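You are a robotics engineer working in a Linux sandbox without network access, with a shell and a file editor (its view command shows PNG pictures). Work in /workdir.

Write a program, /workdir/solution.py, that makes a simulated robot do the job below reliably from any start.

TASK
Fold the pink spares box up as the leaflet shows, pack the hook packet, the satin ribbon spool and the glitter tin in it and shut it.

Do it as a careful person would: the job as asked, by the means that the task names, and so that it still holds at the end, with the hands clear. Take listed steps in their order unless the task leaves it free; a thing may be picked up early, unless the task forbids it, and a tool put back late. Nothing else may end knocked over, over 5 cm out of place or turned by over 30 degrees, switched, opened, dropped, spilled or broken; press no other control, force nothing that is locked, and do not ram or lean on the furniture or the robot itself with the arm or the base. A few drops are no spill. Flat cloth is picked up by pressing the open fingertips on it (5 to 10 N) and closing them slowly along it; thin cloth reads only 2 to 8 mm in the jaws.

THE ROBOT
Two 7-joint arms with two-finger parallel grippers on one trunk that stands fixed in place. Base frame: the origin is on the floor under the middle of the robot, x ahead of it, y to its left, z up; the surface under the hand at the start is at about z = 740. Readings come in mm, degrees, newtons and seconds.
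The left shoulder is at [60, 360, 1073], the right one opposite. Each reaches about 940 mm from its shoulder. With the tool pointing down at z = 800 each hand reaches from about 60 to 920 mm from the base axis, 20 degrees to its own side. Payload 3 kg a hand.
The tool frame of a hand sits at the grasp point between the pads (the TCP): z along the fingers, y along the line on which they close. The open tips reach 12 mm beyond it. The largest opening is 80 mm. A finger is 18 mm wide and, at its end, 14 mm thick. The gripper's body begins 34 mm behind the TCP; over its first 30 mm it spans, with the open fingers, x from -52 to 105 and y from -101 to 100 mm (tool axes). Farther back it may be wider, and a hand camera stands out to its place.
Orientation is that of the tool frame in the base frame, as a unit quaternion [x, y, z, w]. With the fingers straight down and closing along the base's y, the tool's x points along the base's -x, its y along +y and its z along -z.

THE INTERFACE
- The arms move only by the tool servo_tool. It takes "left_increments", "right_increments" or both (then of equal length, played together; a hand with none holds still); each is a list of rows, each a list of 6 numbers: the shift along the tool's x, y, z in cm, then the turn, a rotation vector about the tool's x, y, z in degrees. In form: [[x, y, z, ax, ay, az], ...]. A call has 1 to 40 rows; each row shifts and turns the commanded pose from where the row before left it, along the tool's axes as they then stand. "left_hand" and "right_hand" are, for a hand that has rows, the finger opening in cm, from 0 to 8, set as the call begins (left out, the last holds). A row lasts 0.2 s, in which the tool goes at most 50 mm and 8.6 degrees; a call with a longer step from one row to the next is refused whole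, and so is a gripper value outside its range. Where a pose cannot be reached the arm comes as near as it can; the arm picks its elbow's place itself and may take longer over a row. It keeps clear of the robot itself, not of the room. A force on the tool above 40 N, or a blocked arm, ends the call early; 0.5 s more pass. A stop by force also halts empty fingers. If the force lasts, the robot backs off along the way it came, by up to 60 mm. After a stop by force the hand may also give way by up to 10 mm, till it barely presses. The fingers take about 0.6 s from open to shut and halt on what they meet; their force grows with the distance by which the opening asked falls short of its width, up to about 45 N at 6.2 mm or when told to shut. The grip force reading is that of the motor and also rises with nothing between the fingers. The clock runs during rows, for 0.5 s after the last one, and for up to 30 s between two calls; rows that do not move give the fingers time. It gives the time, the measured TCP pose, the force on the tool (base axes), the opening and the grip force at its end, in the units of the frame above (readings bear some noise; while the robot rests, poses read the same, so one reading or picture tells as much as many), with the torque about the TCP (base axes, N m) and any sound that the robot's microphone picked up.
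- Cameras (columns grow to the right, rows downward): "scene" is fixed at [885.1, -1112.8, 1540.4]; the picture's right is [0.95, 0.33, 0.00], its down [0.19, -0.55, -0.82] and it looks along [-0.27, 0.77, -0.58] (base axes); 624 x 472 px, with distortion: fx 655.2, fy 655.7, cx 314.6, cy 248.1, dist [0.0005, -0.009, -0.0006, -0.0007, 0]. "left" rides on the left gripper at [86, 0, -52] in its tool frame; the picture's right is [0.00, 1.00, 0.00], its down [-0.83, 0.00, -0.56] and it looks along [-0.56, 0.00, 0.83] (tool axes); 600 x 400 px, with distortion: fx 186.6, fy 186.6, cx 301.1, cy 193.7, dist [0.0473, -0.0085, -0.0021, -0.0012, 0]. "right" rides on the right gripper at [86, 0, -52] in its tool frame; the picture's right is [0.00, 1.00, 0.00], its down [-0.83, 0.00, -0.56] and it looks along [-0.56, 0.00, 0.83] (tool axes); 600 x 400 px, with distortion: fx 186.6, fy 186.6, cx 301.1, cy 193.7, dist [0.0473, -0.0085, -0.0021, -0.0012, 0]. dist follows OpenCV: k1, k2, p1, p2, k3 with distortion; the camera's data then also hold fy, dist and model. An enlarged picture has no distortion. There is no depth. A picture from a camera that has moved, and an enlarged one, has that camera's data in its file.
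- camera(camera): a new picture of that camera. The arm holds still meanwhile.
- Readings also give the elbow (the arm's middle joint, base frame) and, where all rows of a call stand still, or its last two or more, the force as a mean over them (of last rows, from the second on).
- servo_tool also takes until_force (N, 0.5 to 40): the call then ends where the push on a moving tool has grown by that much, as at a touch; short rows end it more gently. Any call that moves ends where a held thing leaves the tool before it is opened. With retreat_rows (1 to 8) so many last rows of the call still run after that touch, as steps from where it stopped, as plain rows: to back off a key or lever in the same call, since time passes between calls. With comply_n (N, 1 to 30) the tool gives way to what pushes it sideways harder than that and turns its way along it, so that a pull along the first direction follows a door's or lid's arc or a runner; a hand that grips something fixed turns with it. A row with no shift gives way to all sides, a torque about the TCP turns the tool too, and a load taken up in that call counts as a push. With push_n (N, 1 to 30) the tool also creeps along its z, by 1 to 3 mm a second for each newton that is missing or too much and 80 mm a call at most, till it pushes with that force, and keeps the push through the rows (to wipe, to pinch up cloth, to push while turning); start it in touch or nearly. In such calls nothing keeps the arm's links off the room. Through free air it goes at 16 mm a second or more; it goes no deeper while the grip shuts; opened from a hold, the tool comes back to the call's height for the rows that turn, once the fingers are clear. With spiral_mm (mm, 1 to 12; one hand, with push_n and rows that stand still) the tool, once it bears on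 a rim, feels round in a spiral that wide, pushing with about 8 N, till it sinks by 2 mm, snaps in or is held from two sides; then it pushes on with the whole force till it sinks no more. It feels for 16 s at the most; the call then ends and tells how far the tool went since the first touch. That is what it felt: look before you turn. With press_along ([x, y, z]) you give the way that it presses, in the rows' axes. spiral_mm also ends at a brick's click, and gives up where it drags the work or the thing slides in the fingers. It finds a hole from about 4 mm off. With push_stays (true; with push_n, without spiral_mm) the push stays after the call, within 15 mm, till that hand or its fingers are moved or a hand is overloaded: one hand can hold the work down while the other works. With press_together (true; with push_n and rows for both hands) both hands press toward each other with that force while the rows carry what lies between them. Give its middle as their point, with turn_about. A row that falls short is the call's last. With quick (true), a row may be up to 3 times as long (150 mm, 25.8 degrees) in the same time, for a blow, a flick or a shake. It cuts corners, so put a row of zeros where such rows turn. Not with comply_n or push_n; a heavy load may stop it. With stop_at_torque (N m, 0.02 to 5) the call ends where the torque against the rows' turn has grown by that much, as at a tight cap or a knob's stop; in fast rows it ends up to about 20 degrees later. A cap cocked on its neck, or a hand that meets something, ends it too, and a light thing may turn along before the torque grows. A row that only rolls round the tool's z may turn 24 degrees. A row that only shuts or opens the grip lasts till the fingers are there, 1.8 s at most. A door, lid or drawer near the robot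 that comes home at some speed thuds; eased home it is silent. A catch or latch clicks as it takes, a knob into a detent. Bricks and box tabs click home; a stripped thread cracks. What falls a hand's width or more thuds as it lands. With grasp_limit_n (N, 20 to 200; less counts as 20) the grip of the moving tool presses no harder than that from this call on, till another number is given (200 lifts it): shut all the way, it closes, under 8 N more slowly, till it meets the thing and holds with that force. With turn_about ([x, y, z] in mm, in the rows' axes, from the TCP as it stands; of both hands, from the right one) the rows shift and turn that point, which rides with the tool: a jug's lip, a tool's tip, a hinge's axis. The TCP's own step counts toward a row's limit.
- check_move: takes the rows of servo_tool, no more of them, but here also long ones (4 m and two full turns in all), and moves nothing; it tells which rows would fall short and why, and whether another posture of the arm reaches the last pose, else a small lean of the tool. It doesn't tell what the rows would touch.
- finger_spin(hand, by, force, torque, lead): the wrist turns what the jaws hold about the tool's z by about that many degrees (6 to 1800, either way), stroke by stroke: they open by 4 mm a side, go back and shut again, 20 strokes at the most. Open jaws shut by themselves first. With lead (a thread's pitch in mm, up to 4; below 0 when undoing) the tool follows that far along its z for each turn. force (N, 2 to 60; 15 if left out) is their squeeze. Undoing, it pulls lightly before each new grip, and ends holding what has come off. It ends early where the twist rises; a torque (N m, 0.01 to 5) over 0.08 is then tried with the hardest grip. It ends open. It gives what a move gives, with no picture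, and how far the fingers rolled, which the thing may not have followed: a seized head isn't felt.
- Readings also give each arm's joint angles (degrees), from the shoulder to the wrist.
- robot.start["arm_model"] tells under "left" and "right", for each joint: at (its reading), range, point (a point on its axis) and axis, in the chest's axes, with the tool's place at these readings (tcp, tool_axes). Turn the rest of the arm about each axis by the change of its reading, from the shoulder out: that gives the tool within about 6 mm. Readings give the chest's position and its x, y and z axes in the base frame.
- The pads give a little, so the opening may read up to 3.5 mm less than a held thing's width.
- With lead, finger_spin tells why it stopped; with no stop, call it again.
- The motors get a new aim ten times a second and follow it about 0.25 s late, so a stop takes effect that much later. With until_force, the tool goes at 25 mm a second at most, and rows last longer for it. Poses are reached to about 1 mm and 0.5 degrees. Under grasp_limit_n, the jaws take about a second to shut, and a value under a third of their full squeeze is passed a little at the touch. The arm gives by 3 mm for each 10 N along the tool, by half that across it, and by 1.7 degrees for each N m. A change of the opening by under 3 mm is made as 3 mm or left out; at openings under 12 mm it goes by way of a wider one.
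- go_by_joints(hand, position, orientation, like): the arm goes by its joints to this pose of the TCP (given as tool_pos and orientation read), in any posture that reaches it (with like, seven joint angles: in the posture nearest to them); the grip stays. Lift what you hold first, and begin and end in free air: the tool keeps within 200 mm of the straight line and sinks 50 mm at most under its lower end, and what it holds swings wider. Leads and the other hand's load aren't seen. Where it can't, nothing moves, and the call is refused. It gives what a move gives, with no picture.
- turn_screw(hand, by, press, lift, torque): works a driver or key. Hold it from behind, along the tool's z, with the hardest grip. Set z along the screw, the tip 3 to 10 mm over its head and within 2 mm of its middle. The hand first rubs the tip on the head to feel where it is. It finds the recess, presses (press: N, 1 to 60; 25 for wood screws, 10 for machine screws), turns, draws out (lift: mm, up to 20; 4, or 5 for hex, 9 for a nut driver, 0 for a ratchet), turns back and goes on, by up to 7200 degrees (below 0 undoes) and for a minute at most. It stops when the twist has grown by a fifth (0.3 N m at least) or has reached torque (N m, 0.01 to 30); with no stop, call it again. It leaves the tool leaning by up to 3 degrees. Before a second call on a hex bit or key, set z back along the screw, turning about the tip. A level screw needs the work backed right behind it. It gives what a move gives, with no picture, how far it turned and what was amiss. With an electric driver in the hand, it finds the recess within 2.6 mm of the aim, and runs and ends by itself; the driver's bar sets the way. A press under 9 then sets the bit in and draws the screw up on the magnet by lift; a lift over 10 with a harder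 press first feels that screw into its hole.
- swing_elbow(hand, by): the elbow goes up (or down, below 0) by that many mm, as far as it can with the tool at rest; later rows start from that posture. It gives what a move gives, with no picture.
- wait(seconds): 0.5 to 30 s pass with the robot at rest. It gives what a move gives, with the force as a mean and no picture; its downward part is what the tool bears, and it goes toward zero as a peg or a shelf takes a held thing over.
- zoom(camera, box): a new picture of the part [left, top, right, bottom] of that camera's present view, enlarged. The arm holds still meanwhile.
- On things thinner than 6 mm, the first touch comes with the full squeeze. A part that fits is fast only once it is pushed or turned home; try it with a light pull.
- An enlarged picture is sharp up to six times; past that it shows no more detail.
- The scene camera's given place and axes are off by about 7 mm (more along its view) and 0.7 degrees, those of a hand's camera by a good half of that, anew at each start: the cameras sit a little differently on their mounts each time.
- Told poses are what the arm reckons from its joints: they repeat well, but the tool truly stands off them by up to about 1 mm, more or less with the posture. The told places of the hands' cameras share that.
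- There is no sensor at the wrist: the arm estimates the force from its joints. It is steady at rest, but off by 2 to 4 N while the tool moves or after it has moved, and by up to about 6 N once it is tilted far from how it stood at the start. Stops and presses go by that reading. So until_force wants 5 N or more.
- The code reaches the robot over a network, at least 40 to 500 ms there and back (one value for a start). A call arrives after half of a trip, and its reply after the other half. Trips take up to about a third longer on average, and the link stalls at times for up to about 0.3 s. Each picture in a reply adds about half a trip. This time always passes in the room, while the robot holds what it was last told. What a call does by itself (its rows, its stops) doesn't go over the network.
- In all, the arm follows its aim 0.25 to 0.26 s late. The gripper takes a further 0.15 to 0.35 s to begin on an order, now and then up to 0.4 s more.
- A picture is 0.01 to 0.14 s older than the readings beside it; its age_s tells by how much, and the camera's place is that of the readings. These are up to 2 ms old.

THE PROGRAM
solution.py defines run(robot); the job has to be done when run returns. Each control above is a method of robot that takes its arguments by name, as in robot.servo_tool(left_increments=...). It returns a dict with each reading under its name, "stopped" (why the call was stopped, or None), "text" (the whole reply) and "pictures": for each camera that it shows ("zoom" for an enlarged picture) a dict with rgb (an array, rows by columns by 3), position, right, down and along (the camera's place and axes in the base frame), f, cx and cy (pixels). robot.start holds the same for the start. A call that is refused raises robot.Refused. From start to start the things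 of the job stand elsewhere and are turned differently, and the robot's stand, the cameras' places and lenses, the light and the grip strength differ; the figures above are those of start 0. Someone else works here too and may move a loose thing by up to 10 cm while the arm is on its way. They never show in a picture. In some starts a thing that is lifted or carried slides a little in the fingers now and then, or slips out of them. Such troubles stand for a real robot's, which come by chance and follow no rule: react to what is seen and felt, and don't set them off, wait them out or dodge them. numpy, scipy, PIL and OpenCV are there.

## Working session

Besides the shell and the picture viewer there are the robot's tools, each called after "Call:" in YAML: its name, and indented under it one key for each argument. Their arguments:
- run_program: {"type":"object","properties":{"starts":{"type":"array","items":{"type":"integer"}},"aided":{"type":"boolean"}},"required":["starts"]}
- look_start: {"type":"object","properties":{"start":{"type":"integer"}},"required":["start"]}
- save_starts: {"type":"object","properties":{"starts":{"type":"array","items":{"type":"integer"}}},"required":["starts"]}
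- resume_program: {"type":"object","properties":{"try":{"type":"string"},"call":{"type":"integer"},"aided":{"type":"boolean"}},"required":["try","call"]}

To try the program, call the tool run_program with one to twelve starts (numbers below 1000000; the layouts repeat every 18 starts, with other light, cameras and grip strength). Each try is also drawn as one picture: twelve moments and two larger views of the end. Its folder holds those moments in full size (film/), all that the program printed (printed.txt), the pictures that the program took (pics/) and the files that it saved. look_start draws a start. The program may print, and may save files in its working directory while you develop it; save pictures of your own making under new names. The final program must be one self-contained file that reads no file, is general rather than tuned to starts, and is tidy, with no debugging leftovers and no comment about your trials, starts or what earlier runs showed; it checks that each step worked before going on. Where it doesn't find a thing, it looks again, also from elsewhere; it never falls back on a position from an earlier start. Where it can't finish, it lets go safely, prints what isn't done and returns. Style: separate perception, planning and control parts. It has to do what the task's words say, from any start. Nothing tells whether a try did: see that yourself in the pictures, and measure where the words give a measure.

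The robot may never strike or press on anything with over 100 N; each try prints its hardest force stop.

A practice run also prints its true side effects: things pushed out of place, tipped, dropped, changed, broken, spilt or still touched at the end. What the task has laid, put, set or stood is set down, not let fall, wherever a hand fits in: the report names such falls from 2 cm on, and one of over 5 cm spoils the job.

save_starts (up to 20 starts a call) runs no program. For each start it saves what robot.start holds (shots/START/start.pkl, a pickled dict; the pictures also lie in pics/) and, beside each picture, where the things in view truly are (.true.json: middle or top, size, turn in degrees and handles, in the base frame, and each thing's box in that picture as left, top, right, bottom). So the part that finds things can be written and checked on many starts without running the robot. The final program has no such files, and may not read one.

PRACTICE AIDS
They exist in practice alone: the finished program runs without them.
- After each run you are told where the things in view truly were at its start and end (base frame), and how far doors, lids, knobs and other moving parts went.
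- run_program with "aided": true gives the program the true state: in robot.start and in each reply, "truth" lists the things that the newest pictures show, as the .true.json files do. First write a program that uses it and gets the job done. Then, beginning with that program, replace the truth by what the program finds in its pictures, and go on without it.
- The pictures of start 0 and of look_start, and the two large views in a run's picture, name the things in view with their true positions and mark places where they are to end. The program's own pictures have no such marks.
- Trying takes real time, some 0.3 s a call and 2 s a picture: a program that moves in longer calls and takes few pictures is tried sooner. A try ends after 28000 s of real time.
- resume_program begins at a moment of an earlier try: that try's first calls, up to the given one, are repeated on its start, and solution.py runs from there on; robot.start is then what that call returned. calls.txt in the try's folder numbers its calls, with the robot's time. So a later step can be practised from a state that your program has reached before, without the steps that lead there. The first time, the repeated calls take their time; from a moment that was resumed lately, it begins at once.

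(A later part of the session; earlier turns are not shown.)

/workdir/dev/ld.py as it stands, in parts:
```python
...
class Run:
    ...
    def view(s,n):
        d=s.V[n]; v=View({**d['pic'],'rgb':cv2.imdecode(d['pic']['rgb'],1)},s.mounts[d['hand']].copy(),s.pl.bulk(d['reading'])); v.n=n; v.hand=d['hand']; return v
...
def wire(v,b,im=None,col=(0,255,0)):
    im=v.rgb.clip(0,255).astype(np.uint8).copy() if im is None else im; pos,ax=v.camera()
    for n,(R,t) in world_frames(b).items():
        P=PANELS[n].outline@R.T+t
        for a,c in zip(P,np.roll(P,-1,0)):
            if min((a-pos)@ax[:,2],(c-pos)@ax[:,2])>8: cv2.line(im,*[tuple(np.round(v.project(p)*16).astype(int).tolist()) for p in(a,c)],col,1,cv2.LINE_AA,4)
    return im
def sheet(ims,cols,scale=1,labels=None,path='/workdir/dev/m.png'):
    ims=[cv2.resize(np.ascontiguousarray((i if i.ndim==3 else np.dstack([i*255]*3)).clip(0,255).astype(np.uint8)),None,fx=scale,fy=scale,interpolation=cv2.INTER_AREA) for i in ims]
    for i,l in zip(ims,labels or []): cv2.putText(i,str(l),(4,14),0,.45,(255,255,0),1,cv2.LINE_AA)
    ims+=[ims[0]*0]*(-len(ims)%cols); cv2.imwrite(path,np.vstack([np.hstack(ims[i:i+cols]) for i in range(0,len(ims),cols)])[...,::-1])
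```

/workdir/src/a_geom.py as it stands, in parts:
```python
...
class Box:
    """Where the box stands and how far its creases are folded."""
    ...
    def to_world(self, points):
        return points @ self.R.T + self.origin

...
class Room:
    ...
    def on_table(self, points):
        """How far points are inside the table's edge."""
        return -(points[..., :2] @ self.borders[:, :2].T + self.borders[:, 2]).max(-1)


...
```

```bash
cd /workdir; sed -n 400,760p src/c_plan.py
```

```text
    return ways


# ======================================================================== planning: the steps of the leaflet

class Stroke(namedtuple('Stroke', 'what ways holds creases least leaves')):
    """What a hand does while the other holds the box, and the angles at which it should leave the creases."""

    def done(self, box):
        return sum(box.angles.get(name, 0) for name in self.creases) >= self.least


ROUND = range(0, 360, 45)
LEANS = (0, 18, -18, -31, -39)
ON_BACK = hold_ways([(x, 104) for x in (-52, 0, 52)], (90, 270), (0, 10, -10), force=24)
ON_LID = hold_ways([(x, 160) for x in (-25, 0, 25)], (0, 180), (0, 15, -15))
ON_RIM = hold_ways([(x, -62) for x in (-25, 0, 25)], (0, 180), (0, 15, -15, 28, -28), 60, RIM)
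ASTRIDE_RIM = hold_ways([(x, -62) for x in (-66, -33, 0, 33, 66)], ROUND, (0, 18, -18, 33, -33, 45, -45), 0, RIM, 20)
ON_CORNER = hold_ways([(x, -71) for x in (-82, 82)], range(0, 360, 15), (45, -45), 0, RIM, 20)


def raising(name, holds, shifts, prise, overfold, least, leaves):
    """Prises a panel up (with a force, to two angles) and folds it over (to an angle, then with a force)."""
    return [Stroke(f'prise up the {name}', lambda angles: prise_ways(name, angles, shifts, *prise), holds, [name], 5, {name: 16}),
            Stroke(f'fold the {name} over', lambda angles: overfold_ways(name, angles, shifts, *overfold), holds, [name], least, leaves)]


def side_step(tag, sign):
    holds = hold_ways([(-sign * x, 0) for x in (15, 35, 52)], (60, 90, 120, 240, 270, 300), (0, 12, -12, 24, -24, 36, -36), 56)
    leaves = {'side' + tag: 87, 'front ear' + tag: -29, 'back ear' + tag: -29}
    return raising('side' + tag, holds, (0, 22, -22, 42, -42), (13.5, (32, 35)), (140, 26), 76, leaves)


def ear_step(name, holds):
    return [Stroke(f'turn the {name} in', partial(ear_ways, name), holds, [name], 68, {name: 85})]


def front_step():
    return [Stroke('fold the inner wall over', buckle_ways, ON_BACK, ['inner', 'top'], 60, {'inner': 78, 'top': 6, 'front': 0}),
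            Stroke('lift the front wall', lift_front_ways, ON_BACK, ['front'], 13, {'front': 20}),
            Stroke('roll the inner wall in', roll_front_ways, ON_BACK, ['front'], 82, LOCKED)]


def wing_step(tag, sign):
    holds = hold_ways([(-sign * x, y) for x in (18, 42) for y in (150, 190)], range(0, 360, 30), LEANS, 50)
    return raising('wing' + tag, holds, (0, 12, -12), (12, (35, 38)), (157, 0), 85, {'wing' + tag: 90})


def flap_step():
    holds = hold_ways([(x, 170) for x in (-44, 0, 44)], range(0, 360, 30), LEANS, 50)
    holds += hold_ways([(x, 146) for x in (-44, 44)], (45, 75, 105, 135, 225, 255, 285, 315), LEANS, 50)
    return raising('flap', holds, (0, 45, -45), (13, (35, 38)), (104, 0), 48, {'flap': 57})


def folding_steps():
    """Rows of strokes, in order. Panels that face each other are all prised up before any of them stands in the way."""
    both = (('+', 1), ('-', -1))
    sides, lid_parts = [side_step(*side) for side in both], [wing_step(*side) for side in both] + [flap_step()]
    on_lid = {sign: hold_ways([(-sign * x, y) for x, y in ((0, 215), (45, 215), (45, 180))], ROUND, LEANS, 50) for _, sign in both}
    back = [Stroke('lift the back wall', lift_back_ways, ASTRIDE_RIM, ['back'], 15, {'back': 23}),
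            Stroke('stand the back wall up', swing_ways, ASTRIDE_RIM, ['back'], 31, {'back': 38})]
    return [sides[0][:1], *sides[::-1], *[ear_step('front ear' + tag, ON_LID + ON_BACK) for tag, _ in both], front_step(),
            *[ear_step('back ear' + tag, ON_RIM + on_lid[sign]) for tag, sign in both],
            lid_parts[0][:1], lid_parts[1][:1], *lid_parts[::-1], back]


SHUT = [Stroke('shut the lid', shut_ways, ON_CORNER, ['lid'], 84, {'back': 88, 'lid': 93, 'flap': 86, 'back ear+': 90, 'back ear-': 90})]


# ======================================================================== planning: arms

Choice = namedtuple('Choice', 'cost hand legs postures')
Pair = namedtuple('Pair', 'cost work hold')
Transfer = namedtuple('Transfer', 'cost grip pick slots')
Route = namedtuple('Route', 'first elbow rest')             # poses (given as postures), the posture to take after them, more poses
SWIVELS = (0, 35, -25)
FORBIDDEN = 100
COMFORTABLE = 11
MOVES = sorted([(length * heading(angle), turn) for length in (0, 40, 85, 140) for angle in (ROUND if length else [0])
                for turn in (0, 20, -20, 40, -40)][1:], key=lambda move: np.linalg.norm(move[0]) + 2.5 * abs(move[1]))


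def shortfall(gap, least, wanted):
    """A cost that grows as a gap falls below the wanted one, and forbids it under the least."""
    return np.where(gap < least, FORBIDDEN + least - gap, 4 * (np.maximum(wanted - gap, 0) / (wanted - least)) ** 2)


def held_keys(way):
    """The keys of a stroke during which the other hand holds the box."""
    return [k for leg in itertools.takewhile(lambda leg: 'release' not in leg.options, way.legs) for k in leg.keys]


def distinct_states(keys):
    """The creases at the first and last of some keys, and between them wherever they differ much from all before."""
    states = [keys[0].angles, keys[-1].angles]
    for k in sorted(keys, key=lambda k: -sum(k.angles.values())):
        if all(max(abs(angle - state.get(name, 0)) for name, angle in k.angles.items()) > 12 for state in states):
            states.append(k.angles)
    return states


def like(choice, ways):
    """The ways in which the hand is turned about as in a choice."""
    return [way for way in ways if (way.legs[0].keys[0].R * choice.legs[0].keys[0].R).sum() > 2.85]


def openings(way):
    """The opening of the jaws at each key."""
    widths = itertools.accumulate((leg.opening for leg in way.legs), lambda last, new: last if new is None else new)
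    return [width for width, leg in zip(widths, way.legs) for _ in leg.keys]


class Planner:
    """Chooses among ways, hands and postures those that keep clear of limits, card, room and the other arm."""

    def __init__(self, start):
        self.arms = {hand: Arm(start, hand) for hand in HANDS}
        self.room = None
        self.failures = []      # choices that have gone wrong; those like them are avoided

    def rate(self, hand, box, ways, states=None, but=None):
        """All ways in all elbow swivels: their choices, and the balls that the arm sweeps."""
        arm = self.arms[hand]
        keys = [[k for leg in way.legs for k in leg.keys] for way in ways]
        local, turned = np.array([[k.p for k in row] for row in keys]), np.array([[k.R for k in row] for row in keys])
        p, R = box.to_world(local), box.R @ turned
        fingers = p[:, :, None] + finger_balls(np.array([openings(way) for way in ways])) @ R.transpose(0, 1, 3, 2)
        palm = p[:, :, None] + HAND_BALLS[:, :3] @ R.transpose(0, 1, 3, 2)
        spread = [0]
        for i in range(1, p.shape[1]):
            if i == p.shape[1] - 1 or np.abs(p[:, i] - p[:, spread[-1]]).max() > 12 or p[0, i, 2] < p[0, i + 1, 2] - 8:
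                spread.append(i)

        cost = np.array([way.cost for way in ways], float)
        for failure in filter(None, self.failures):
            first = failure.legs[0].keys[0]
            cost += 6 * (failure.hand == hand) * (np.linalg.norm(local[:, 0] - first.p, axis=1) < 20) * ((turned[:, 0] * first.R).sum((1, 2)) > 2.95)
        card = np.inf
        for i in spread:
            bulk, radii = box.from_world(palm[:, i]), HAND_RADII
            if states:
                bulk, radii = np.concatenate([bulk, box.from_world(fingers[:, i, :4])], 1), np.concatenate([radii, FINGER_RADII[:4]])
            for angles in [keys[0][i].angles] if states is None else states if i == spread[-1] else states[:2]:
                card = np.minimum(card, (distance_to_card(bulk, angles) - radii).min(1))
        cost += shortfall(card, -1, 7) + shortfall((self.room.distance(fingers[:, spread], but) - FINGER_RADII).min((1, 2)), -1, 7)
        cost += shortfall((self.room.distance(palm[:, spread], but) - HAND_RADII).min((1, 2)), 3, 25)
        if 'hold' in ways[0].legs[0].options:
            cost += shortfall(self.room.on_table(fingers[:, -1, 4:]).min(1), -15, 15)

        hopeful = np.argsort(cost)[:max(1, (cost < FORBIDDEN).sum())]
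        chosen, swivel = np.tile(hopeful, len(SWIVELS)), np.repeat(SWIVELS, len(hopeful))
        q, first_miss = arm.postures(p[chosen, 0], R[chosen, 0], swivel)
        path, misses = arm.track(p[chosen], R[chosen], q)
        miss = np.maximum(misses.max(1), first_miss)
        balls = np.stack([arm.balls(path[:, i]) for i in spread], 1)
        links, radii = balls[:, :, len(HAND_RADII):], ARM_RADII[len(HAND_RADII):]
        cost = cost[chosen] + np.abs(swivel) / 50 + np.where(miss > 1.5, FORBIDDEN + miss, 0) + shortfall(arm.margin(path).min(1), 3, 18)
        cost += shortfall((balls[..., 2] - ARM_RADII).min((1, 2)) - box.origin[2], 21, 30)
        cost += shortfall((self.room.distance(links) - radii).min((1, 2)), 5, 35)
        held = np.array(spread) < len(held_keys(ways[0]))
        return [Choice(c, hand, ways[i].legs, q) for c, i, q in zip(cost, chosen, path)], balls[:, held]

    def ranked(self, hand, box, ways, **options):
        """The choices that are not forbidden (or else the least bad one), the best first, with their sweeps."""
        choices, balls = self.rate(hand, box, ways, **options)
        costs = np.array([c.cost for c in choices])
        order = np.argsort(costs)[:max(1, (costs < FORBIDDEN).sum())]
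        return [choices[i] for i in order], balls[order]

    def alone(self, box, ways, hands=HANDS, **options):
        return min((self.ranked(hand, box, ways, **options)[0][0] for hand in hands), key=lambda c: c.cost)

    def pair(self, box, works, holds, present=None, limit=FORBIDDEN):
        """The best stroke together with the best hold for the other hand. A present hold is kept if it serves."""
        states = distinct_states(held_keys(works[0]))
        best = Pair(limit, None, None)
        for strokes, sweeps in sorted((self.ranked(hand, box, works) for hand in HANDS), key=lambda found: found[0][0].cost):
            if strokes[0].cost - 3 * (present is not None) > best.cost:
                continue
            grips, stands = self.ranked(other(strokes[0].hand), box, holds, states=states)
            costs = np.array([c.cost - 3 * (present is not None and c.legs is present.legs and c.hand == present.hand) for c in grips])
            for stroke, sweep in zip(strokes[:60], sweeps):
                if stroke.cost + costs.min() >= best.cost:
                    break
                hopeful, total = np.arange(len(grips)), stroke.cost + costs
                for part in (sweep[[sweep[:, 0, 2].argmin()]], sweep[::4], sweep):
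                    hopeful = hopeful[total < best.cost]
                    total = stroke.cost + costs[hopeful] + 2 * shortfall(gap_between(part, stands[hopeful, -1]), 4, 18)
                if any('release' in leg.options for leg in stroke.legs):
                    total += 2 * shortfall(np.minimum(*(gap_between(sweep[-1:], stands[hopeful, i]) for i in (0, 1))), 5, 20)
                if len(hopeful) and total.min() < best.cost:
                    best = Pair(total.min(), stroke, grips[hopeful[total.argmin()]])
        return best

    def beside(self, box, works, hand, others):
        """The best stroke for a hand while the other arm stands in a given posture."""
        strokes, sweeps = self.ranked(hand, box, works)
        stand = self.arms[other(hand)].balls(others[None])
        costs = [c.cost + 2 * shortfall(gap_between(sweep, stand)[0], 2, 20) for c, sweep in zip(strokes[:60], sweeps)]
        return strokes[np.argmin(costs)]._replace(cost=min(costs))

    def strain(self, box, strokes, limit=np.inf):
        """By how much a row of strokes is harder than is comfortable, counted up to a limit."""
        boxes = itertools.accumulate(strokes[:-1], lambda box, stroke: box.changed(stroke.leaves), initial=box)
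        total = 0.0
        for stroke, state in reversed(list(zip(strokes, boxes))):
            total += max(self.pair(state, stroke.ways(state.angles), stroke.holds, limit=min(limit - total + COMFORTABLE, FORBIDDEN)).cost - COMFORTABLE, 0)
            if total >= limit - 1e-6:
                return limit
        return total

    def may_move(self, box, shift, turn):
        """Whether the box can slide that way without touching anything or leaving the table."""
        card = np.concatenate([EDGE_SAMPLES[name][0][::2] @ R.T + t for name, (R, t) in panel_frames(box.angles).items() if name != 'top'])
        places = [box.changed(shift=share * shift, turn=share * turn) for share in np.linspace(0, 1, 7)]
        gaps = self.room.distance(np.array([place.to_world(card) for place in places]))
        edges = [self.room.on_table(place.to_world(PANELS['base'].outline)).min() for place in places]
        return bool((gaps >= np.minimum(gaps[0] - 1, 9)).all()) and min(edges) >= min(edges[0], 12)

    def better_place(self, box, strain):
        """A move of the box that lowers the strain of what comes next, and the stroke that makes it; None if there is none."""
        least, best, since = strain(box, np.inf) - 3, None, 0
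        for shift, turn in MOVES:
            since += best is not None
            if least < 2 or since > 30:
                break
            if self.may_move(box, shift, turn):
                cost = strain(box.changed(shift=shift, turn=turn), min(least, FORBIDDEN / 2))
                if cost < min(least, FORBIDDEN / 2):
                    drag = self.alone(box, move_ways(box.angles, shift, turn))
                    if drag.cost < 2 * COMFORTABLE:
                        least, best = cost - 1, (shift, turn, drag)
        return best

    def transfer(self, box, thing, packed, layout):
        """The best grip on a thing, with the stroke that picks it up and the places for it in the box."""
        best = Transfer(FORBIDDEN, None, None, None)
        for across in (0, 1) if thing.name == PACKET else (0,):
            slots = free_slots([name for name in SHAPES if name not in packed], across if thing.name == PACKET else layout, packed.values())
            for lean, hand in itertools.product((0, 11, -11, 21, -21, 27, -28, -35), HANDS) if slots[0].cost < FORBIDDEN else ():
                if abs(lean) / 8 < best.cost:
                    grip = Grip(across, lean)
                    pick = self.alone(box, pick_ways(box, thing, grip), (hand,), but=thing.name)
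                    if pick.cost < best.cost:
                        place = self.alone(box, place_ways(box.angles, grip, slots), (hand,), states=[box.angles], but=thing.name)
                        best = min(best, Transfer(pick.cost + place.cost, grip, pick, slots), key=lambda found: found.cost)
        return best

    def placing_strain(self, box, packed, layouts):
        """By how much it is harder than is comfortable to set the next thing down in the box."""
        names = [name for name in SHAPES if name not in packed]
        grips = {layout: Grip(layout * (names[0] == PACKET), 0) for layout in layouts}
        ways = [way for layout, grip in grips.items() for way in place_ways(box.angles, grip, free_slots(names, layout, packed.values()))]
        return max(self.alone(box, ways, states=[box.angles]).cost - COMFORTABLE, 0)

    def better_spot(self, box, thing, packed, layout):
        """A clear shift over the table that makes a thing easy to take, and the stroke that draws it there; None if there is none."""
        def remoteness(shift):
            return np.linalg.norm(shift) / 3 + min(np.linalg.norm(thing.foot + shift - arm.shoulder) for arm in self.arms.values())

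        outline = thing.outline() + 5 * Z
        for shift in sorted((length * heading(angle) for length in (35, 70) for angle in range(0, 360, 20)), key=remoteness):
            swept = outline + np.linspace(0, 1, 8)[:, None, None] * shift
            gaps = np.minimum(self.room.distance(swept, thing.name), distance_to_card(box.from_world(swept), box.angles))
            if (gaps >= np.minimum(gaps[0] - 1, 9)).all() and self.room.on_table(swept[-1]).min() > 15:
                drag = self.alone(box, fetch_ways(box, thing, shift), but=thing.name)
                if drag.cost < 2 * COMFORTABLE and self.transfer(box, Thing(thing.name, thing.foot + shift, thing.yaw), packed, layout).cost < 2 * COMFORTABLE:
                    return shift, drag
        return None

    def bulk(self, reading):
        """Centres and radii of balls that cover both arms as they stand."""
        centres = []
        for hand, arm in self.arms.items():
            p, R = tool_pose(reading, hand)
            centres += [arm.balls(vec(*reading[hand + '_joint angles'])[None])[0], p + finger_balls(reading[hand + '_grip_width']) @ R.T]
        return np.concatenate(centres), np.tile(np.concatenate([ARM_RADII + 3, FINGER_RADII + 4]), 2)

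    def park(self, hand, q, outward=0):
        """A posture drawn back high, turned outward as far as asked if the room allows, and with the hand turned as it is in q."""
        postures = np.array([vec(first, -30, 0, 146, 0, 64, np.clip(q[6], -180, 90)) for first in range(8 - outward, 30, 5)])
        gaps = (self.room.distance(self.arms[hand].balls(postures)) - ARM_RADII).min(1)
        return postures[np.minimum(gaps, 35).argmax()]

    def clearance(self, hand, q, others, box):
        """For a table of postures, how far the arm is from the other one, the room and the card."""
        arm, flat = self.arms[hand], q.reshape(-1, 7)
        p, R, _, _ = arm.forward(flat)
        balls = arm.balls(flat)
        tips = p[:, None] + np.outer((-1, 0, 1), 40 * Y) @ R.transpose(0, 2, 1)
        bulk, radii = np.concatenate([tips, balls], 1), np.concatenate([[22] * 3, ARM_RADII])
        gaps = np.minimum(self.room.distance(bulk), bulk[..., 2] - box.origin[2]) - radii
        low = bulk[..., 2] < box.origin[2] + 320
        gaps[low] = np.minimum(gaps[low], distance_to_card(box.from_world(bulk[low]), box.angles) + 10 - np.broadcast_to(radii, low.shape)[low])
        return np.minimum(gaps.min(1), gap_between(self.arms[other(hand)].balls(others[None]), balls)).reshape(q.shape[:-1])

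    def detours(self, hand, start, goal):
        """Groups of rows of stops between two postures, the simplest first."""
        arm = self.arms[hand]

        def shifted(q, shift):
            p, R, _, _ = arm.forward(q[None])
            return arm.inverse(p + shift + 50 * unit(arm.shoulder - p[0]), R, q[None], 8)[0][0]

        def rolled_like(q, model):
            return np.append(q[:6], model[6])

        yield [[]]
        up, down = shifted(start, 110 * Z), shifted(goal, 110 * Z)
        yield [[up], [down], [up, down], [rolled_like(down, start), down], [up, rolled_like(up, goal)], [self.park(hand, start)]] + [
            before + [self.park(hand, start, outward), self.park(hand, goal, outward)] + after
            for outward in (0, 30) for before in ([], [up]) for after in ([], [down])]
        for height in (40, 160):
            shifts = [130 * heading(angle) + height * Z for angle in ROUND]
            ups, downs = ([[shifted(q, shift)] for shift in shifts] for q in (start, goal))
            parks = [self.park(hand, start, 15), self.park(hand, goal, 15)]
            yield ups + downs + [before + after for before, after in zip(ups, downs)] + [before + parks + after for before, after in zip(ups, downs)]

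    def route(self, hand, start, goal, others, box):
        """A clear way for an arm to a posture, or None. The servo does not steer the elbow, so that may have to be set on the way."""
        arm, count = self.arms[hand], 30
        if gap_between(arm.balls(goal[None]), self.arms[other(hand)].balls(others[None]))[0] < -2:
            return None
        enough = min(self.clearance(hand, np.array([start, goal]), others, box).min(), 30) - 2
        best, widest = None, min(enough, 4) - 1
        for group in self.detours(hand, start, goal):
            lines = np.array([arm.spread([start, *stops, goal], count) for stops in group])
            p, R = (part.reshape(lines.shape[:2] + part.shape[1:]) for part in arm.forward(lines.reshape(-1, 7))[:2])
            (onward, miss), (backward, back_miss) = arm.track(p, R, lines[:, 0]), arm.track(p[:, ::-1], R[:, ::-1], lines[:, -1])
            backward = backward[:, ::-1]
            before, after, amid = self.clearance(hand, np.array([onward, backward, (onward + backward) / 2]), others, box)
            before, after = np.where(miss < 4, before, -np.inf), np.where(back_miss[:, ::-1] < 4, after, -np.inf)
            roomy = np.min([before, after, amid], 0) - 25
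            switched = np.min([np.minimum.accumulate(before, 1), np.minimum.accumulate(after[:, ::-1], 1)[:, ::-1], roomy], 0)
            plain = [arm.apart(q, goal) < 14 and np.abs(q - goal).max() < 12 for q in onward[:, -1]]
            for i in range(len(group)):
                at = np.argmax(np.minimum(switched[i], enough) + np.minimum(roomy[i], 60) / 60 + np.minimum(np.abs(backward[i, :, 1]), 20) / 4)
                gap = before[i].min() if plain[i] else switched[i, at]
                if gap > widest + 1:
                    best, widest = Route(lines[i], None, None) if plain[i] else Route(lines[i, :at + 1], backward[i, at], lines[i, at:]), gap
                if widest >= enough:
                    return best
        return best

    def out_of_the_way(self, choice, start, idle, may_stay):
        """Where the idle arm should stand for a stroke of the other and the trip to it: parked, or as it does."""
        arm = self.arms[other(choice.hand)]
        sweep = self.arms[choice.hand].balls(np.concatenate([np.linspace(start, choice.postures[0], 12), choice.postures[::3]]))
        places = np.array([idle] + [self.park(other(choice.hand), idle, outward) for outward in (0, 20, 40, 60)])
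        costs = shortfall(gap_between(sweep, arm.balls(places)), 0, 70)
        costs[0] += -0.7 if may_stay else np.inf
        return places[costs.argmin()]
```

```bash
cd /workdir; cat dev/ld.py; cat src/a_geom.py
```

```text
"""helpers for offline work on a run's data.pkl"""
import sys,pickle,time,os
exec(''.join(open(f'/workdir/src/{f}').read() for f in('a_geom.py','b_see.py','b_world.py','c_plan.py')))
np.set_printoptions(precision=1,suppress=True,linewidth=200)
def load(run):
    f=open(f'/workdir/runs/{run}/data.pkl','rb'); D=[]
    while True:
        try: D.append(pickle.load(f))
        except EOFError: return D
def world(n):
    st,P,b,th=pickle.load(open(f'/workdir/dev/worlds/{n}.pkl','rb')); b=Box(*b); pl=Planner(st); pl.room=furnish(P,b,{k:Thing(k,*v) for k,v in th.items()}); return pl,b
def parts(pl,b,c,states=None):
    arm=pl.arms[c.hand]; B=arm.balls(c.postures); keys=[k for l in c.legs for k in l.keys]; n=len(HAND_RADII)
    card=min((distance_to_card(b.from_world(x[:n]),k.angles or b.angles)-HAND_RADII).min() for x,k in zip(B,keys)); m=np.minimum(c.postures-arm.low,arm.high-c.postures).min(0)
    R=keys[min(5,len(keys)-1)].R
    return f'{c.hand[0]}{c.cost:.0f} card{card:.0f} tab{(B[...,2]-ARM_RADII).min()-740:.0f} mar{arm.margin(c.postures).min():.0f}j{m.argmin()+1} room{min((pl.room.distance(B)-ARM_RADII).min(),99):.0f} z{(-10*R[:2,2]).round()}'
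def explain(pl,b,p):
    if p.work is None: return 'none'
    A,B=pl.arms[p.work.hand].balls(p.work.postures),pl.arms[p.hold.hand].balls(p.hold.postures[-1:])[0]
    G=(np.linalg.norm(A[:,:,None]-B,axis=-1)-KEEP_APART); k,i,j=np.unravel_index(G.argmin(),G.shape)
    return f'{p.cost:.0f}<gap{G.min():.0f}@{k}:{i},{j} W {parts(pl,b,p.work)} H {parts(pl,b,p.hold)} {p.hold.legs[0].keys[-1].p[:2].round()}>'
def empty():
    pl,b=world(0); pl.room=Room([Block(vec(5000,0,0),np.eye(3),(1,1,1))],np.array([(-2000,-2000),(2000,-2000),(2000,2000),(-2000,2000.)])); return pl
def stroke_at(what):
    ang={}
    for S in folding_steps()+[SHUT]:
        for s in S:
            if s.what==what: return s,ang
            ang={**ang,**s.leaves}
class Run:
    def __init__(s,name):
        s.name=name; s.D=load(name); s.pl=Planner(s.D[0]['start']); s.V={d['n']:d for d in s.D if d['kind']=='view'}; s.tracks=[d for d in s.D if d['kind']=='track']
        s.mounts=pickle.load(open(f'/tmp/own_{name}.pkl','rb')) if name<'066' and os.path.exists(f'/tmp/own_{name}.pkl') else s.tracks[0]['mounts']; s.mounts={h:np.append(m,[0,0])[:8] for h,m in s.mounts.items()}; s.states=[d for d in s.D if d['kind']=='state']
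    def view(s,n):
        d=s.V[n]; v=View({**d['pic'],'rgb':cv2.imdecode(d['pic']['rgb'],1)},s.mounts[d['hand']].copy(),s.pl.bulk(d['reading'])); v.n=n; v.hand=d['hand']; return v
    def room(s):
        S=s.states[0]; return furnish(S['cloud'].astype(float),Box(*S['flat'][0]),{k:Thing(k,*v) for k,v in S['flat'][1].items()})
def wire(v,b,im=None,col=(0,255,0)):
    im=v.rgb.clip(0,255).astype(np.uint8).copy() if im is None else im; pos,ax=v.camera()
    for n,(R,t) in world_frames(b).items():
        P=PANELS[n].outline@R.T+t
        for a,c in zip(P,np.roll(P,-1,0)):
            if min((a-pos)@ax[:,2],(c-pos)@ax[:,2])>8: cv2.line(im,*[tuple(np.round(v.project(p)*16).astype(int).tolist()) for p in(a,c)],col,1,cv2.LINE_AA,4)
    return im
def sheet(ims,cols,scale=1,labels=None,path='/workdir/dev/m.png'):
    ims=[cv2.resize(np.ascontiguousarray((i if i.ndim==3 else np.dstack([i*255]*3)).clip(0,255).astype(np.uint8)),None,fx=scale,fy=scale,interpolation=cv2.INTER_AREA) for i in ims]
    for i,l in zip(ims,labels or []): cv2.putText(i,str(l),(4,14),0,.45,(255,255,0),1,cv2.LINE_AA)
    ims+=[ims[0]*0]*(-len(ims)%cols); cv2.imwrite(path,np.vstack([np.hstack(ims[i:i+cols]) for i in range(0,len(ims),cols)])[...,::-1])
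"""Folds the pink mailer box, packs three things in it and shuts it (units: mm, degrees, N)."""
import itertools
from collections import namedtuple
from functools import partial

import cv2
import numpy as np
from scipy import ndimage
from scipy.spatial import ConvexHull, cKDTree
from scipy.spatial.transform import Rotation

# ======================================================================== geometry

X, Y, Z = np.eye(3)
HANDS = ('left', 'right')
TABLE_Z = 740.0
TIP = 12.2        # fingertips beyond the TCP
FINGER = 14.0     # thickness of a fingertip
HALF_PAD = 9.0    # half the width of a fingertip


def vec(*v):
    return np.array(v, float)


def unit(v):
    return np.asarray(v, float) / np.linalg.norm(v)


def rot(axis, degrees):
    return Rotation.from_rotvec(unit(axis) * np.radians(degrees)).as_matrix()


def heading(degrees):
    return rot(Z, degrees) @ X


def pointing_down(closing):
    """Tool orientation with the fingers straight down and closing along a level direction."""
    return np.column_stack([np.cross(closing, -Z), closing, -Z])


def leaned(R, toward, degrees):
    """The orientation R with the wrist tipped toward a level direction."""
    return rot(np.cross(Z, toward), degrees) @ R


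def other(hand):
    return 'right' if hand == 'left' else 'left'


def tool_pose(reading, hand):
    return vec(*reading[hand + '_tool_pos']), Rotation.from_quat(reading[hand + '_orientation']).as_matrix()


def between(a, b, step, turn):
    """Poses from a (left out) to b, no more than step and turn apart."""
    rv = Rotation.from_matrix(a[1].T @ b[1]).as_rotvec()
    n = max(1, int(np.ceil(max(np.linalg.norm(b[0] - a[0]) / step, np.degrees(np.linalg.norm(rv)) / turn) - 1e-6)))
    return [(a[0] + (b[0] - a[0]) * k / n, a[1] @ Rotation.from_rotvec(rv * k / n).as_matrix())
            for k in range(1, n + 1)]


class Unfinished(Exception):
    """The job cannot go on."""


# ======================================================================== the box
# Box frame: origin on the table under the middle of the base, y toward the lid.

CARD = 3.0
Panel = namedtuple('Panel', 'parent hinge out outline')


def _panels():
    def both(half):
        return half + [(-x, y) for x, y in reversed(half)]

    ear = [(89.5, 63.2), (135.3, 63.2), (135.3, 103), (125, 122.5), (89.5, 122.5)]
    wing = [(82, 123), (97, 129.5), (108.5, 141), (117.5, 155.5), (125, 174), (125, 218), (82, 234)]
    table = [('base', None, (0, 0), (0, 1), both([(86.3, -66.5), (86.3, 66.5)])),
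             ('front', 'base', (0, -66.5), (0, -1), both([(87.6, -66.5), (87.6, -118)])),
             ('top', 'front', (0, -118), (0, -1), both([(82.5, -118), (82.5, -125)])),
             ('inner', 'top', (0, -125), (0, -1), both([(82.5, -125), (82, -174)])),
             ('back', 'base', (0, 66.5), (0, 1), both([(86.5, 66.5), (86.5, 118)])),
             ('lid', 'back', (0, 118), (0, 1), both([(82, 118), (82, 241)])),
             ('flap', 'lid', (0, 241), (0, 1), both([(77.4, 241), (65.7, 283.8)]))]
    for s, tag in ((1, '+'), (-1, '-')):
        table += [('side' + tag, 'base', (s * 86.3, 0), (s, 0),
                   [(s * 86.3, -63.2), (s * 137.2, -63.2), (s * 137.2, 63.2), (s * 86.3, 63.2)]),
                  ('front ear' + tag, 'side' + tag, (s * 112, -63.2), (0, -1), [(s * x, -y) for x, y in ear]),
                  ('back ear' + tag, 'side' + tag, (s * 112, 63.2), (0, 1), [(s * x, y) for x, y in ear]),
                  ('wing' + tag, 'lid', (s * 82, 195), (s, 0), [(s * x, y) for x, y in wing])]
    return {name: Panel(parent, vec(*hinge, CARD / 2), vec(*out, 0), np.array([(x, y, CARD / 2) for x, y in outline]))
            for name, parent, hinge, out, outline in table}


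PANELS = _panels()
LOCKED = {'front': 89.5, 'top': 82, 'inner': 97, 'side+': 89, 'side-': 89, 'front ear+': 90, 'front ear-': 90}
BORDERS = {name: ConvexHull(panel.outline[:, :2]).equations for name, panel in PANELS.items()}


def _prism(name):
    """The planes that bound a panel, and which of them are pink: its faces and creases, but not its cut edges."""
    hinges = [panel for key, panel in PANELS.items() if panel.parent and name in (key, panel.parent)]
    creased = [any(abs(line[:2] @ panel.out[:2]) > 0.999 and abs(line @ (*panel.hinge[:2], 1)) < 0.1 for panel in hinges) for line in BORDERS[name]]
    return np.vstack([np.insert(BORDERS[name], 2, 0, 1), (0, 0, 1, -CARD), (0, 0, -1, 0)]), np.array(creased + [True, True])


def _edge_samples(outline, step=4.0):
    """Points along a panel's outline, and the direction of the outline at each."""
    points, onward = [], []
    for a, b in zip(outline, np.roll(outline, -1, 0)):
        count = int(np.linalg.norm(b - a) / step)
        for share in (np.arange(count)[1:] / count if count > 2 else []):
            points.append(a + share * (b - a))
            onward.append(unit(b - a))
    return np.array(points), np.array(onward)


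PRISMS = {name: _prism(name) for name in PANELS}
EDGE_SAMPLES = {name: _edge_samples(panel.outline) for name, panel in PANELS.items()}


def panel_frames(angles):
    """For each panel the motion (R, t) that takes it from the flat blank to where these crease angles put it."""
    frames = {'base': (np.eye(3), np.zeros(3))}
    for name, panel in PANELS.items():
        if panel.parent:
            R, t = frames[panel.parent]
            axis = np.cross(panel.out, Z)
            fold = cv2.Rodrigues(axis * np.radians(angles.get(name, 0.0)))[0]
            frames[name] = (R @ fold, t + R @ (panel.hinge - fold @ panel.hinge))
    return frames


def distance_to_card(points, angles):
    """Distance from points in the box frame to the nearest panel."""
    nearest = np.full(points.shape[:-1], np.inf)
    for name, (R, t) in panel_frames(angles).items():
        flat = (points - t) @ R
        beyond = (np.tensordot(BORDERS[name][:, :2], flat[..., :2], (1, -1)).T + BORDERS[name][:, 2]).T.max(0).clip(0)
        nearest = np.minimum(nearest, np.hypot(beyond, flat[..., 2] - CARD / 2) - CARD / 2)
    return nearest


class Box:
    """Where the box stands and how far its creases are folded."""

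    def __init__(self, x, y, yaw, angles=None, z=TABLE_Z):
        self.origin, self.yaw, self.angles = vec(x, y, z), yaw, dict(angles or {})
        self.R = rot(Z, yaw)

    def to_world(self, points):
        return points @ self.R.T + self.origin

    def from_world(self, points):
        return (points - self.origin) @ self.R

    def place(self, pose):
        return self.to_world(pose[0]), self.R @ pose[1]

    def changed(self, angles=(), shift=np.zeros(3), turn=0.0):
        """The box with other crease angles, or after a shift (in its own frame) and a turn."""
        x, y, z = self.to_world(shift)
        return Box(x, y, self.yaw + turn, {**self.angles, **dict(angles)}, z)

    def locked(self):
        """The creases that the rolled front wall holds fast."""
        return LOCKED if self.angles.get('front', 0) > 80 else {}

    def apart(self, other):
        """How far the corners of the base are from those of another place."""
        return np.linalg.norm(self.to_world(PANELS['base'].outline) - other.to_world(PANELS['base'].outline), axis=1).max()


# ======================================================================== the things and the room

PACKET, SPOOL, TIN = 'hook packet', 'satin ribbon spool', 'glitter tin'
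SHAPES = {PACKET: (60, 38, 0), SPOOL: (50, 50, 25), TIN: (41, 41, 20.5)}        # length, width, corner radius
THING_HEIGHT = 18.0
LEAFLET = (420, 297)


class Thing:
    """One of the things to pack, by the middle of its underside and the heading of its length."""

    def __init__(self, name, foot, yaw=0.0):
        self.name, self.foot, self.yaw = name, foot, yaw

    def beyond_outline(self, points):
        length, width, corner = SHAPES[self.name]
        excess = np.abs((points[..., :2] - self.foot[:2]) @ rot(Z, self.yaw)[:2, :2]) - vec(length, width) / 2 + corner
        return np.linalg.norm(np.maximum(excess, 0), axis=-1) + np.minimum(excess.max(-1), 0) - corner

    def distance(self, points):
        side, above = self.beyond_outline(points), points[..., 2] - self.foot[2] - THING_HEIGHT
        return np.hypot(np.maximum(side, 0), np.maximum(above, 0)) + np.minimum(np.maximum(side, above), 0)

    def near(self, other):
        return np.abs(other.beyond_outline(self.outline())).max() < 9

    def outline(self):
        length, width, corner = SHAPES[self.name]
        around = np.array([heading(angle) for angle in range(0, 360, 15)])
        reach = np.full(len(around), corner) if corner else 0.5 / np.abs(around[:, :2] / (length, width)).max(1)
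        return self.foot + (around * reach[:, None]) @ rot(Z, self.yaw).T


class Block:
    """A cuboid in the room that the arms have to keep off."""

    def __init__(self, centre, axes, size):
        self.centre, self.axes, self.half = centre, axes, vec(*size) / 2

    def distance(self, points):
        excess = np.abs((points - self.centre) @ self.axes) - self.half
        return np.linalg.norm(np.maximum(excess, 0), axis=-1) + np.minimum(excess.max(-1), 0)


class Clutter:
    """Whatever else stands on the table, as a field of distances to points on it."""

    CORNER, CELL, CELLS = vec(150, -750, TABLE_Z), 5.0, np.array([210, 300, 36])

    def __init__(self, points):
        points = points + np.clip(2 * (points[:, 2:] - TABLE_Z - 60), 0, 25) * Z        # the tips of thin things hardly show
        cells = np.round((points - self.CORNER) / self.CELL).astype(int)
        solid = np.zeros(self.CELLS, bool)
        solid[tuple(cells[((cells >= 0) & (cells < self.CELLS)).all(1)].T)] = True
        solid[-1, 0, 0] = True
        solid = np.logical_or.accumulate(solid[..., ::-1], 2)[..., ::-1]
        self.field = (ndimage.distance_transform_edt(~solid) * self.CELL).astype(np.float32)

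    def distance(self, points):
        cells = np.round((points - self.CORNER) / self.CELL).astype(int)
        inside = np.clip(cells, 0, self.CELLS - 1)
        return self.field[tuple(np.moveaxis(inside, -1, 0))] + self.CELL * np.abs(cells - inside).max(-1)


class Room:
    """The obstacles, the things to pack and the top of the table."""

    def __init__(self, fixtures, table_corners):
        self.fixtures, self.things = fixtures, {}
        self.borders = ConvexHull(table_corners).equations

    def distance(self, points, but=None):
        things = [thing for name, thing in self.things.items() if name != but]
        return np.min([obstacle.distance(points) for obstacle in self.fixtures + things], 0)

    def on_table(self, points):
        """How far points are inside the table's edge."""
        return -(points[..., :2] @ self.borders[:, :2].T + self.borders[:, 2]).max(-1)


# ======================================================================== the arms

def _hand_balls():
    """Balls (x, y, z, radius in the tool frame) that fill the hand and the link that carries it."""
    balls = [(0, y, 66, 20) for y in range(-81, 82, 18)] + [(0, y, 100, 27) for y in range(-75, 76, 25)]
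    balls += [(-39, y, h, 16) for y in (-22, 0, 22) for h in (70, 86)]
    balls += [(96, 0, 77, 19), (70, 0, 90, 8), (48, 0, 100, 8), (0, -62, 163, 28), (0, 80, 140, 20)]
    balls += [(0, 0, h, 46) for h in (160, 195, 230, 265)]
    return np.array([(x, y, TIP - h, r) for x, y, h, r in balls], float)


HAND_BALLS = _hand_balls()
HAND_RADII = HAND_BALLS[:, 3]
FINGER_RADII = vec(11, 13, 11, 13, 9, 9)
FOREARM_BALLS = np.array([(0, -25, 52), (0, 20, 55), (0, 72, 53), (-55, 62, 52), (-115, 48, 54), (-175, 32, 58),
                          (-60, 0, 50), (-240, 5, 60), (-300, 0, 58)], float)     # along it, inward, radius
ARM_RADII = np.concatenate([HAND_RADII, FOREARM_BALLS[:, 2], [72, 68, 68, 68, 66]])
MARGINS = np.select([ARM_RADII > 65, ARM_RADII > 40], [33, 13])       # the robot insists on these gaps at its upper arms and other links
KEEP_APART = (ARM_RADII[:, None] + ARM_RADII + np.maximum(MARGINS[:, None], MARGINS)).astype(np.float32)


def finger_balls(opening):
    """Centres (tool frame) of the balls of FINGER_RADII: four for the shanks of the fingers, then two for their tips."""
    side, out, height = vec(1, 1, -1, -1, 1, -1), vec(8, 15, 8, 15, 7, 7), vec(21, 35, 21, 35, 9, 9)
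    across = side * (np.asarray(opening)[..., None] / 2 + out)
    return across[..., None] * Y + (TIP - height)[:, None] * Z


class Arm:
    """Kinematics and bulk of one arm. The methods work on stacks of postures."""

    def __init__(self, start, hand):
        model = start['arm_model'][hand]
        chest, at = np.array(start['chest axes'], float).T, np.array(start['chest position'], float)
        self.zero = np.array(model['at'], float)
        self.low, self.high = np.array(model['range'], float).T
        self.axes = np.array([unit(chest @ a) for a in model['axis']])
        self.points = np.array(model['point'], float) @ chest.T + at
        self.tcp, self.tool = chest @ model['tcp'] + at, chest @ np.array(model['tool_axes'], float).T
        self.cross = np.array([np.cross(np.eye(3), a) for a in self.axes])
        self.shoulder = self.points[0]
        self.inward = -np.sign(self.shoulder[1])

    def forward(self, q):
        """TCP, tool axes, and a point and the axis of each joint."""
        turn = np.radians(q - self.zero)[:, :, None, None]
        turns = np.eye(3) + np.sin(turn) * self.cross + (1 - np.cos(turn)) * (self.cross @ self.cross)
        R, t = np.tile(np.eye(3), (len(q), 1, 1)), np.zeros((len(q), 3))
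        points, axes = [], []
        for i in range(7):
            points.append(R @ self.points[i] + t)
            axes.append(R @ self.axes[i])
            R = R @ turns[:, i]
            t = points[-1] - R @ self.points[i]
        return R @ self.tcp + t, R @ self.tool, np.stack(points, 1), np.stack(axes, 1)

    def inverse(self, p, R, q, steps, swivel=None):
        """Postures near q that reach the poses, and by how much they miss them."""
        for step in range(steps):
            tcp, tool, points, axes = self.forward(q)
            error = np.concatenate([(p - tcp) / 300, Rotation.from_matrix(R @ tool.transpose(0, 2, 1)).as_rotvec()], 1)
            Jt = np.concatenate([np.cross(axes, tcp[:, None] - points) / 300, axes], 2)
            J = Jt.transpose(0, 2, 1)
            dq = np.zeros(q.shape + (1,))
            if swivel is not None and step < steps - 4:
                dq[:, 2, 0] = 0.6 * np.radians(swivel - q[:, 2])
            dq = (dq + Jt @ np.linalg.solve(J @ Jt + 1e-3 * np.eye(6), error[..., None] - J @ dq))[..., 0]
            dq *= np.minimum(1, 0.5 / (np.abs(dq).max(1, keepdims=True) + 1e-9))
            q = np.clip(q + np.degrees(dq), self.low, self.high)
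        return q, 300 * np.linalg.norm(error, axis=1)

    def postures(self, p, R, swivel):
        """Elbow-up postures for the poses, with the last joint as near to the middle of its range as can be."""
        q = np.tile(vec(0, 20, 0, 120, 0, 45, 0), (len(p), 1))
        q[:, 0] = self.axes[0, 2] * np.degrees(np.arctan2(p[:, 1] - self.shoulder[1], p[:, 0] - self.shoulder[0]))
        _, tool, _, axes = self.forward(q)
        roll = np.degrees(np.arctan2((R[:, :, 0] * tool[:, :, 1]).sum(1), (R[:, :, 0] * tool[:, :, 0]).sum(1)))
        roll *= (axes[:, 6] * tool[:, :, 2]).sum(1)
        middle = (self.low[6] + self.high[6]) / 2
        q[:, 6] = np.clip((roll - middle + 180) % 360 - 180 + middle, self.low[6], self.high[6])
        return self.inverse(p, R, q, 22, swivel)

    def track(self, p, R, q):
        """The postures in which the servo would follow rows of poses from postures q, and by how much it would miss each."""
        path, misses = [q], [np.zeros(len(q))]
        for i in range(1, p.shape[1]):
            shift, turn = np.abs(p[:, i] - p[:, i - 1]).max(), np.abs(R[:, i] - R[:, i - 1]).max()
            q, miss = self.inverse(p[:, i], R[:, i], q, 5 if shift > 25 or turn > 0.1 else 3) if shift + turn > 1e-6 else (q, misses[-1])
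            path.append(q)
            misses.append(miss)
        return np.stack(path, 1), np.stack(misses, 1)

    def spread(self, stops, count=None):
        """Postures along straight lines from stop to stop, closer together toward both ends."""
        stops = np.array(stops)
        steps = np.maximum(np.abs(np.diff(stops, axis=0)).max(1) / 12, np.linalg.norm(np.diff(self.forward(stops)[0], axis=0), axis=1) / 40)
        marks = np.append(0, np.cumsum(steps + 1e-6))
        share = np.linspace(0, 1, count or int(marks[-1]) + 3)
        share = share / 2 + (1 - np.cos(np.pi * share)) / 4
        return np.column_stack([np.interp(share * marks[-1], marks, joint) for joint in stops.T])

    def margin(self, q):
        """Degrees left to the nearest joint limit or to a stretched elbow."""
        return np.minimum(np.minimum(q - self.low, self.high - q).min(-1), q[..., 3] - 32)

    def balls(self, q):
        """Centres of the balls of ARM_RADII."""
        tcp, tool, points, axes = self.forward(q)
        elbow, wrist = points[:, 3], points[:, 4]
        along = axes[:, 4] * np.sign(((wrist - elbow) * axes[:, 4]).sum(1))[:, None]
        links = [wrist + a * along + self.inward * b * axes[:, 5] for a, b, _ in FOREARM_BALLS]
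        links += [elbow] + [self.shoulder + k * (points[:, 2] - self.shoulder) for k in (0.2, 0.5, 0.8)] + [self.shoulder + 74 * self.inward * axes[:, 1]]
        hand = tcp[:, None] + HAND_BALLS[:, :3] @ tool.transpose(0, 2, 1)
        return np.concatenate([hand, np.stack(links, 1)], 1)

    def apart(self, q, other):
        """How far any part of the arm is from where it would be in another posture."""
        return np.linalg.norm(np.subtract(*self.balls(np.array([q, other]))), axis=1).max()


def gap_between(sweep, stands):
    """Least room to spare between the sweep of one arm and each of the stands of the other (stacks of ball centres)."""
    centres, others = ((balls - sweep[0, 0]).reshape(-1, 3).astype(np.float32) for balls in (sweep, stands))
    squares = (centres ** 2).sum(1)[:, None] - 2 * centres @ others.T
    nearest = squares.reshape(sweep.shape[:2] + stands.shape[:2]).min(0) + (others ** 2).sum(1).reshape(stands.shape[:2])
    return (np.sqrt(np.abs(nearest)) - KEEP_APART[:, None]).min((0, 2))
```

```bash
cd /workdir/dev; export OMP_NUM_THREADS=1 OPENBLAS_NUM_THREADS=1; cat > /tmp/q1.py <<'E'
from ld import *
r=Run('067_start26'); print(sorted(r.V))
for t in r.tracks:
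    if 320<t['views'][0]<446: print(t['views'],np.round(t['est'][:3],1),t['true'] and np.round(t['true'][:3],1), {k:round(v) for k,v in t['est'][3].items() if k in('back','lid','flap')})
room=r.room(); print(room.borders)
ims=[];L=[]
for n in (328,338,364,436):
    v=r.view(n); t=[t for t in r.tracks if n in t['views']][0]; b=Box(*t['est']); ims.append(wire(v,b)); L.append(n)
    print(n,room.on_table(b.to_world(np.array([[39,284,0],[39,298,0],[-38,284,0],[-51,284,0.]]))))
sheet(ims,2,1.3,L)
E
PYTHONPATH=. python3 /tmp/q1.py
```

```text
Traceback (most recent call last):
  File "/tmp/q1.py", line 1, in <module>
    from ld import *
  File "/workdir/dev/ld.py", line 3, in <module>
    exec(''.join(open(f'/workdir/src/{f}').read() for f in('a_geom.py','b_see.py','b_world.py','c_plan.py')))
    ~~~~^^^^^^^^^^^^^^^^^^^^^^^^^^^^^^^^^^^^^^^^^^^^^^^^^^^^^^^^^^^^^^^^^^^^^^^^^^^^^^^^^^^^^^^^^^^^^^^^^^^^^
  File "<string>", line 6, in <module>
ModuleNotFoundError: No module named 'cv2'
```

View /workdir/dev/m.png

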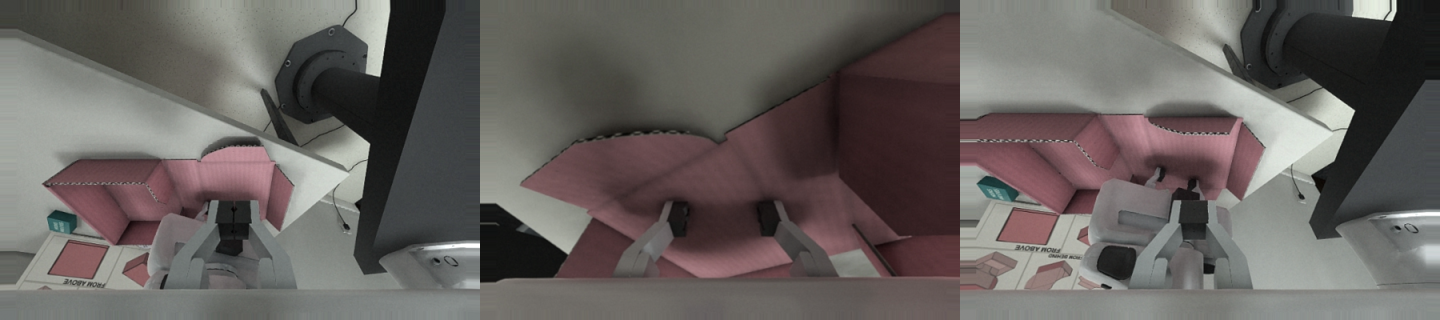

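```bash
cd /workdir/dev; export OMP_NUM_THREADS=1 OPENBLAS_NUM_THREADS=1; echo $PYTHONPATH; cp /tmp/q1.py q1.py; python3 q1.py
```

```text
[1, 3, 5, 7, 8, 10, 12, 14, 20, 23, 26, 31, 35, 38, 40, 43, 50, 60, 61, 70, 77, 87, 88, 90, 95, 96, 102, 109, 114, 115, 126, 132, 140, 141, 145, 153, 154, 161, 166, 176, 177, 181, 189, 190, 194, 215, 216, 224, 230, 238, 239, 245, 251, 259, 260, 269, 276, 286, 287, 299, 304, 314, 315, 323, 328, 338, 339, 351, 355, 357, 364, 374, 375, 383, 388, 392, 399, 409, 410, 421, 425, 429, 436, 446, 447, 449, 454, 455, 463, 469, 474, 479, 484, 485, 494, 501, 506, 507, 514, 521, 529, 530, 538, 545, 552, 557, 559, 565, 567, 574, 579, 580, 587, 594, 599, 601, 609, 614, 618, 624, 629, 631, 637, 641, 648, 658, 659]
[323] [ 593.7 -259.8   57.8] [ 594.2 -261.2   57.6] {}
[328] [ 593.8 -261.4   57.6] [ 594.2 -261.    57.6] {}
[338, 339] [ 593.9 -260.6   57.6] [ 594.4 -261.5   57.4] {'flap': 2}
[357] [ 593.9 -260.5   57.8] [ 593.4 -261.7   57.5] {'flap': 1}
[364] [ 593.1 -260.3   57.7] [ 593.6 -261.9   57.4] {'flap': 1}
[374, 375] [ 594.7 -262.2   57.5] [ 594.1 -263.1   57.2] {'flap': -2}
[392] [ 593.4 -261.4   57.3] [ 593.2 -263.    57.3] {'flap': -1}
[399] [ 593.5 -262.8   57.3] [ 593.4 -263.    57.3] {'flap': -1}
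[409, 410] [ 597.7 -261.1   58.1] [ 598.1 -261.9   58.1] {'flap': 1}
[429] [ 595.7 -260.8   58. ] [ 594.9 -262.4   58. ] {'flap': 1}
[436] [ 594.8 -262.1   58. ] [ 595.  -262.4   58. ] {'flap': 1}
[[   -0.7    -0.7    46.7]
 [    0.7    -0.7 -1194.8]
 [   -0.7     0.7   311.7]
 [    0.7     0.7  -698.4]]
328 [ 9.4 -4.3 25.5 28.2]
338 [ 8.9 -4.8 25.  27.7]
364 [ 8.2 -5.5 24.4 27.1]
436 [10.7 -3.  27.3 30.1]
```

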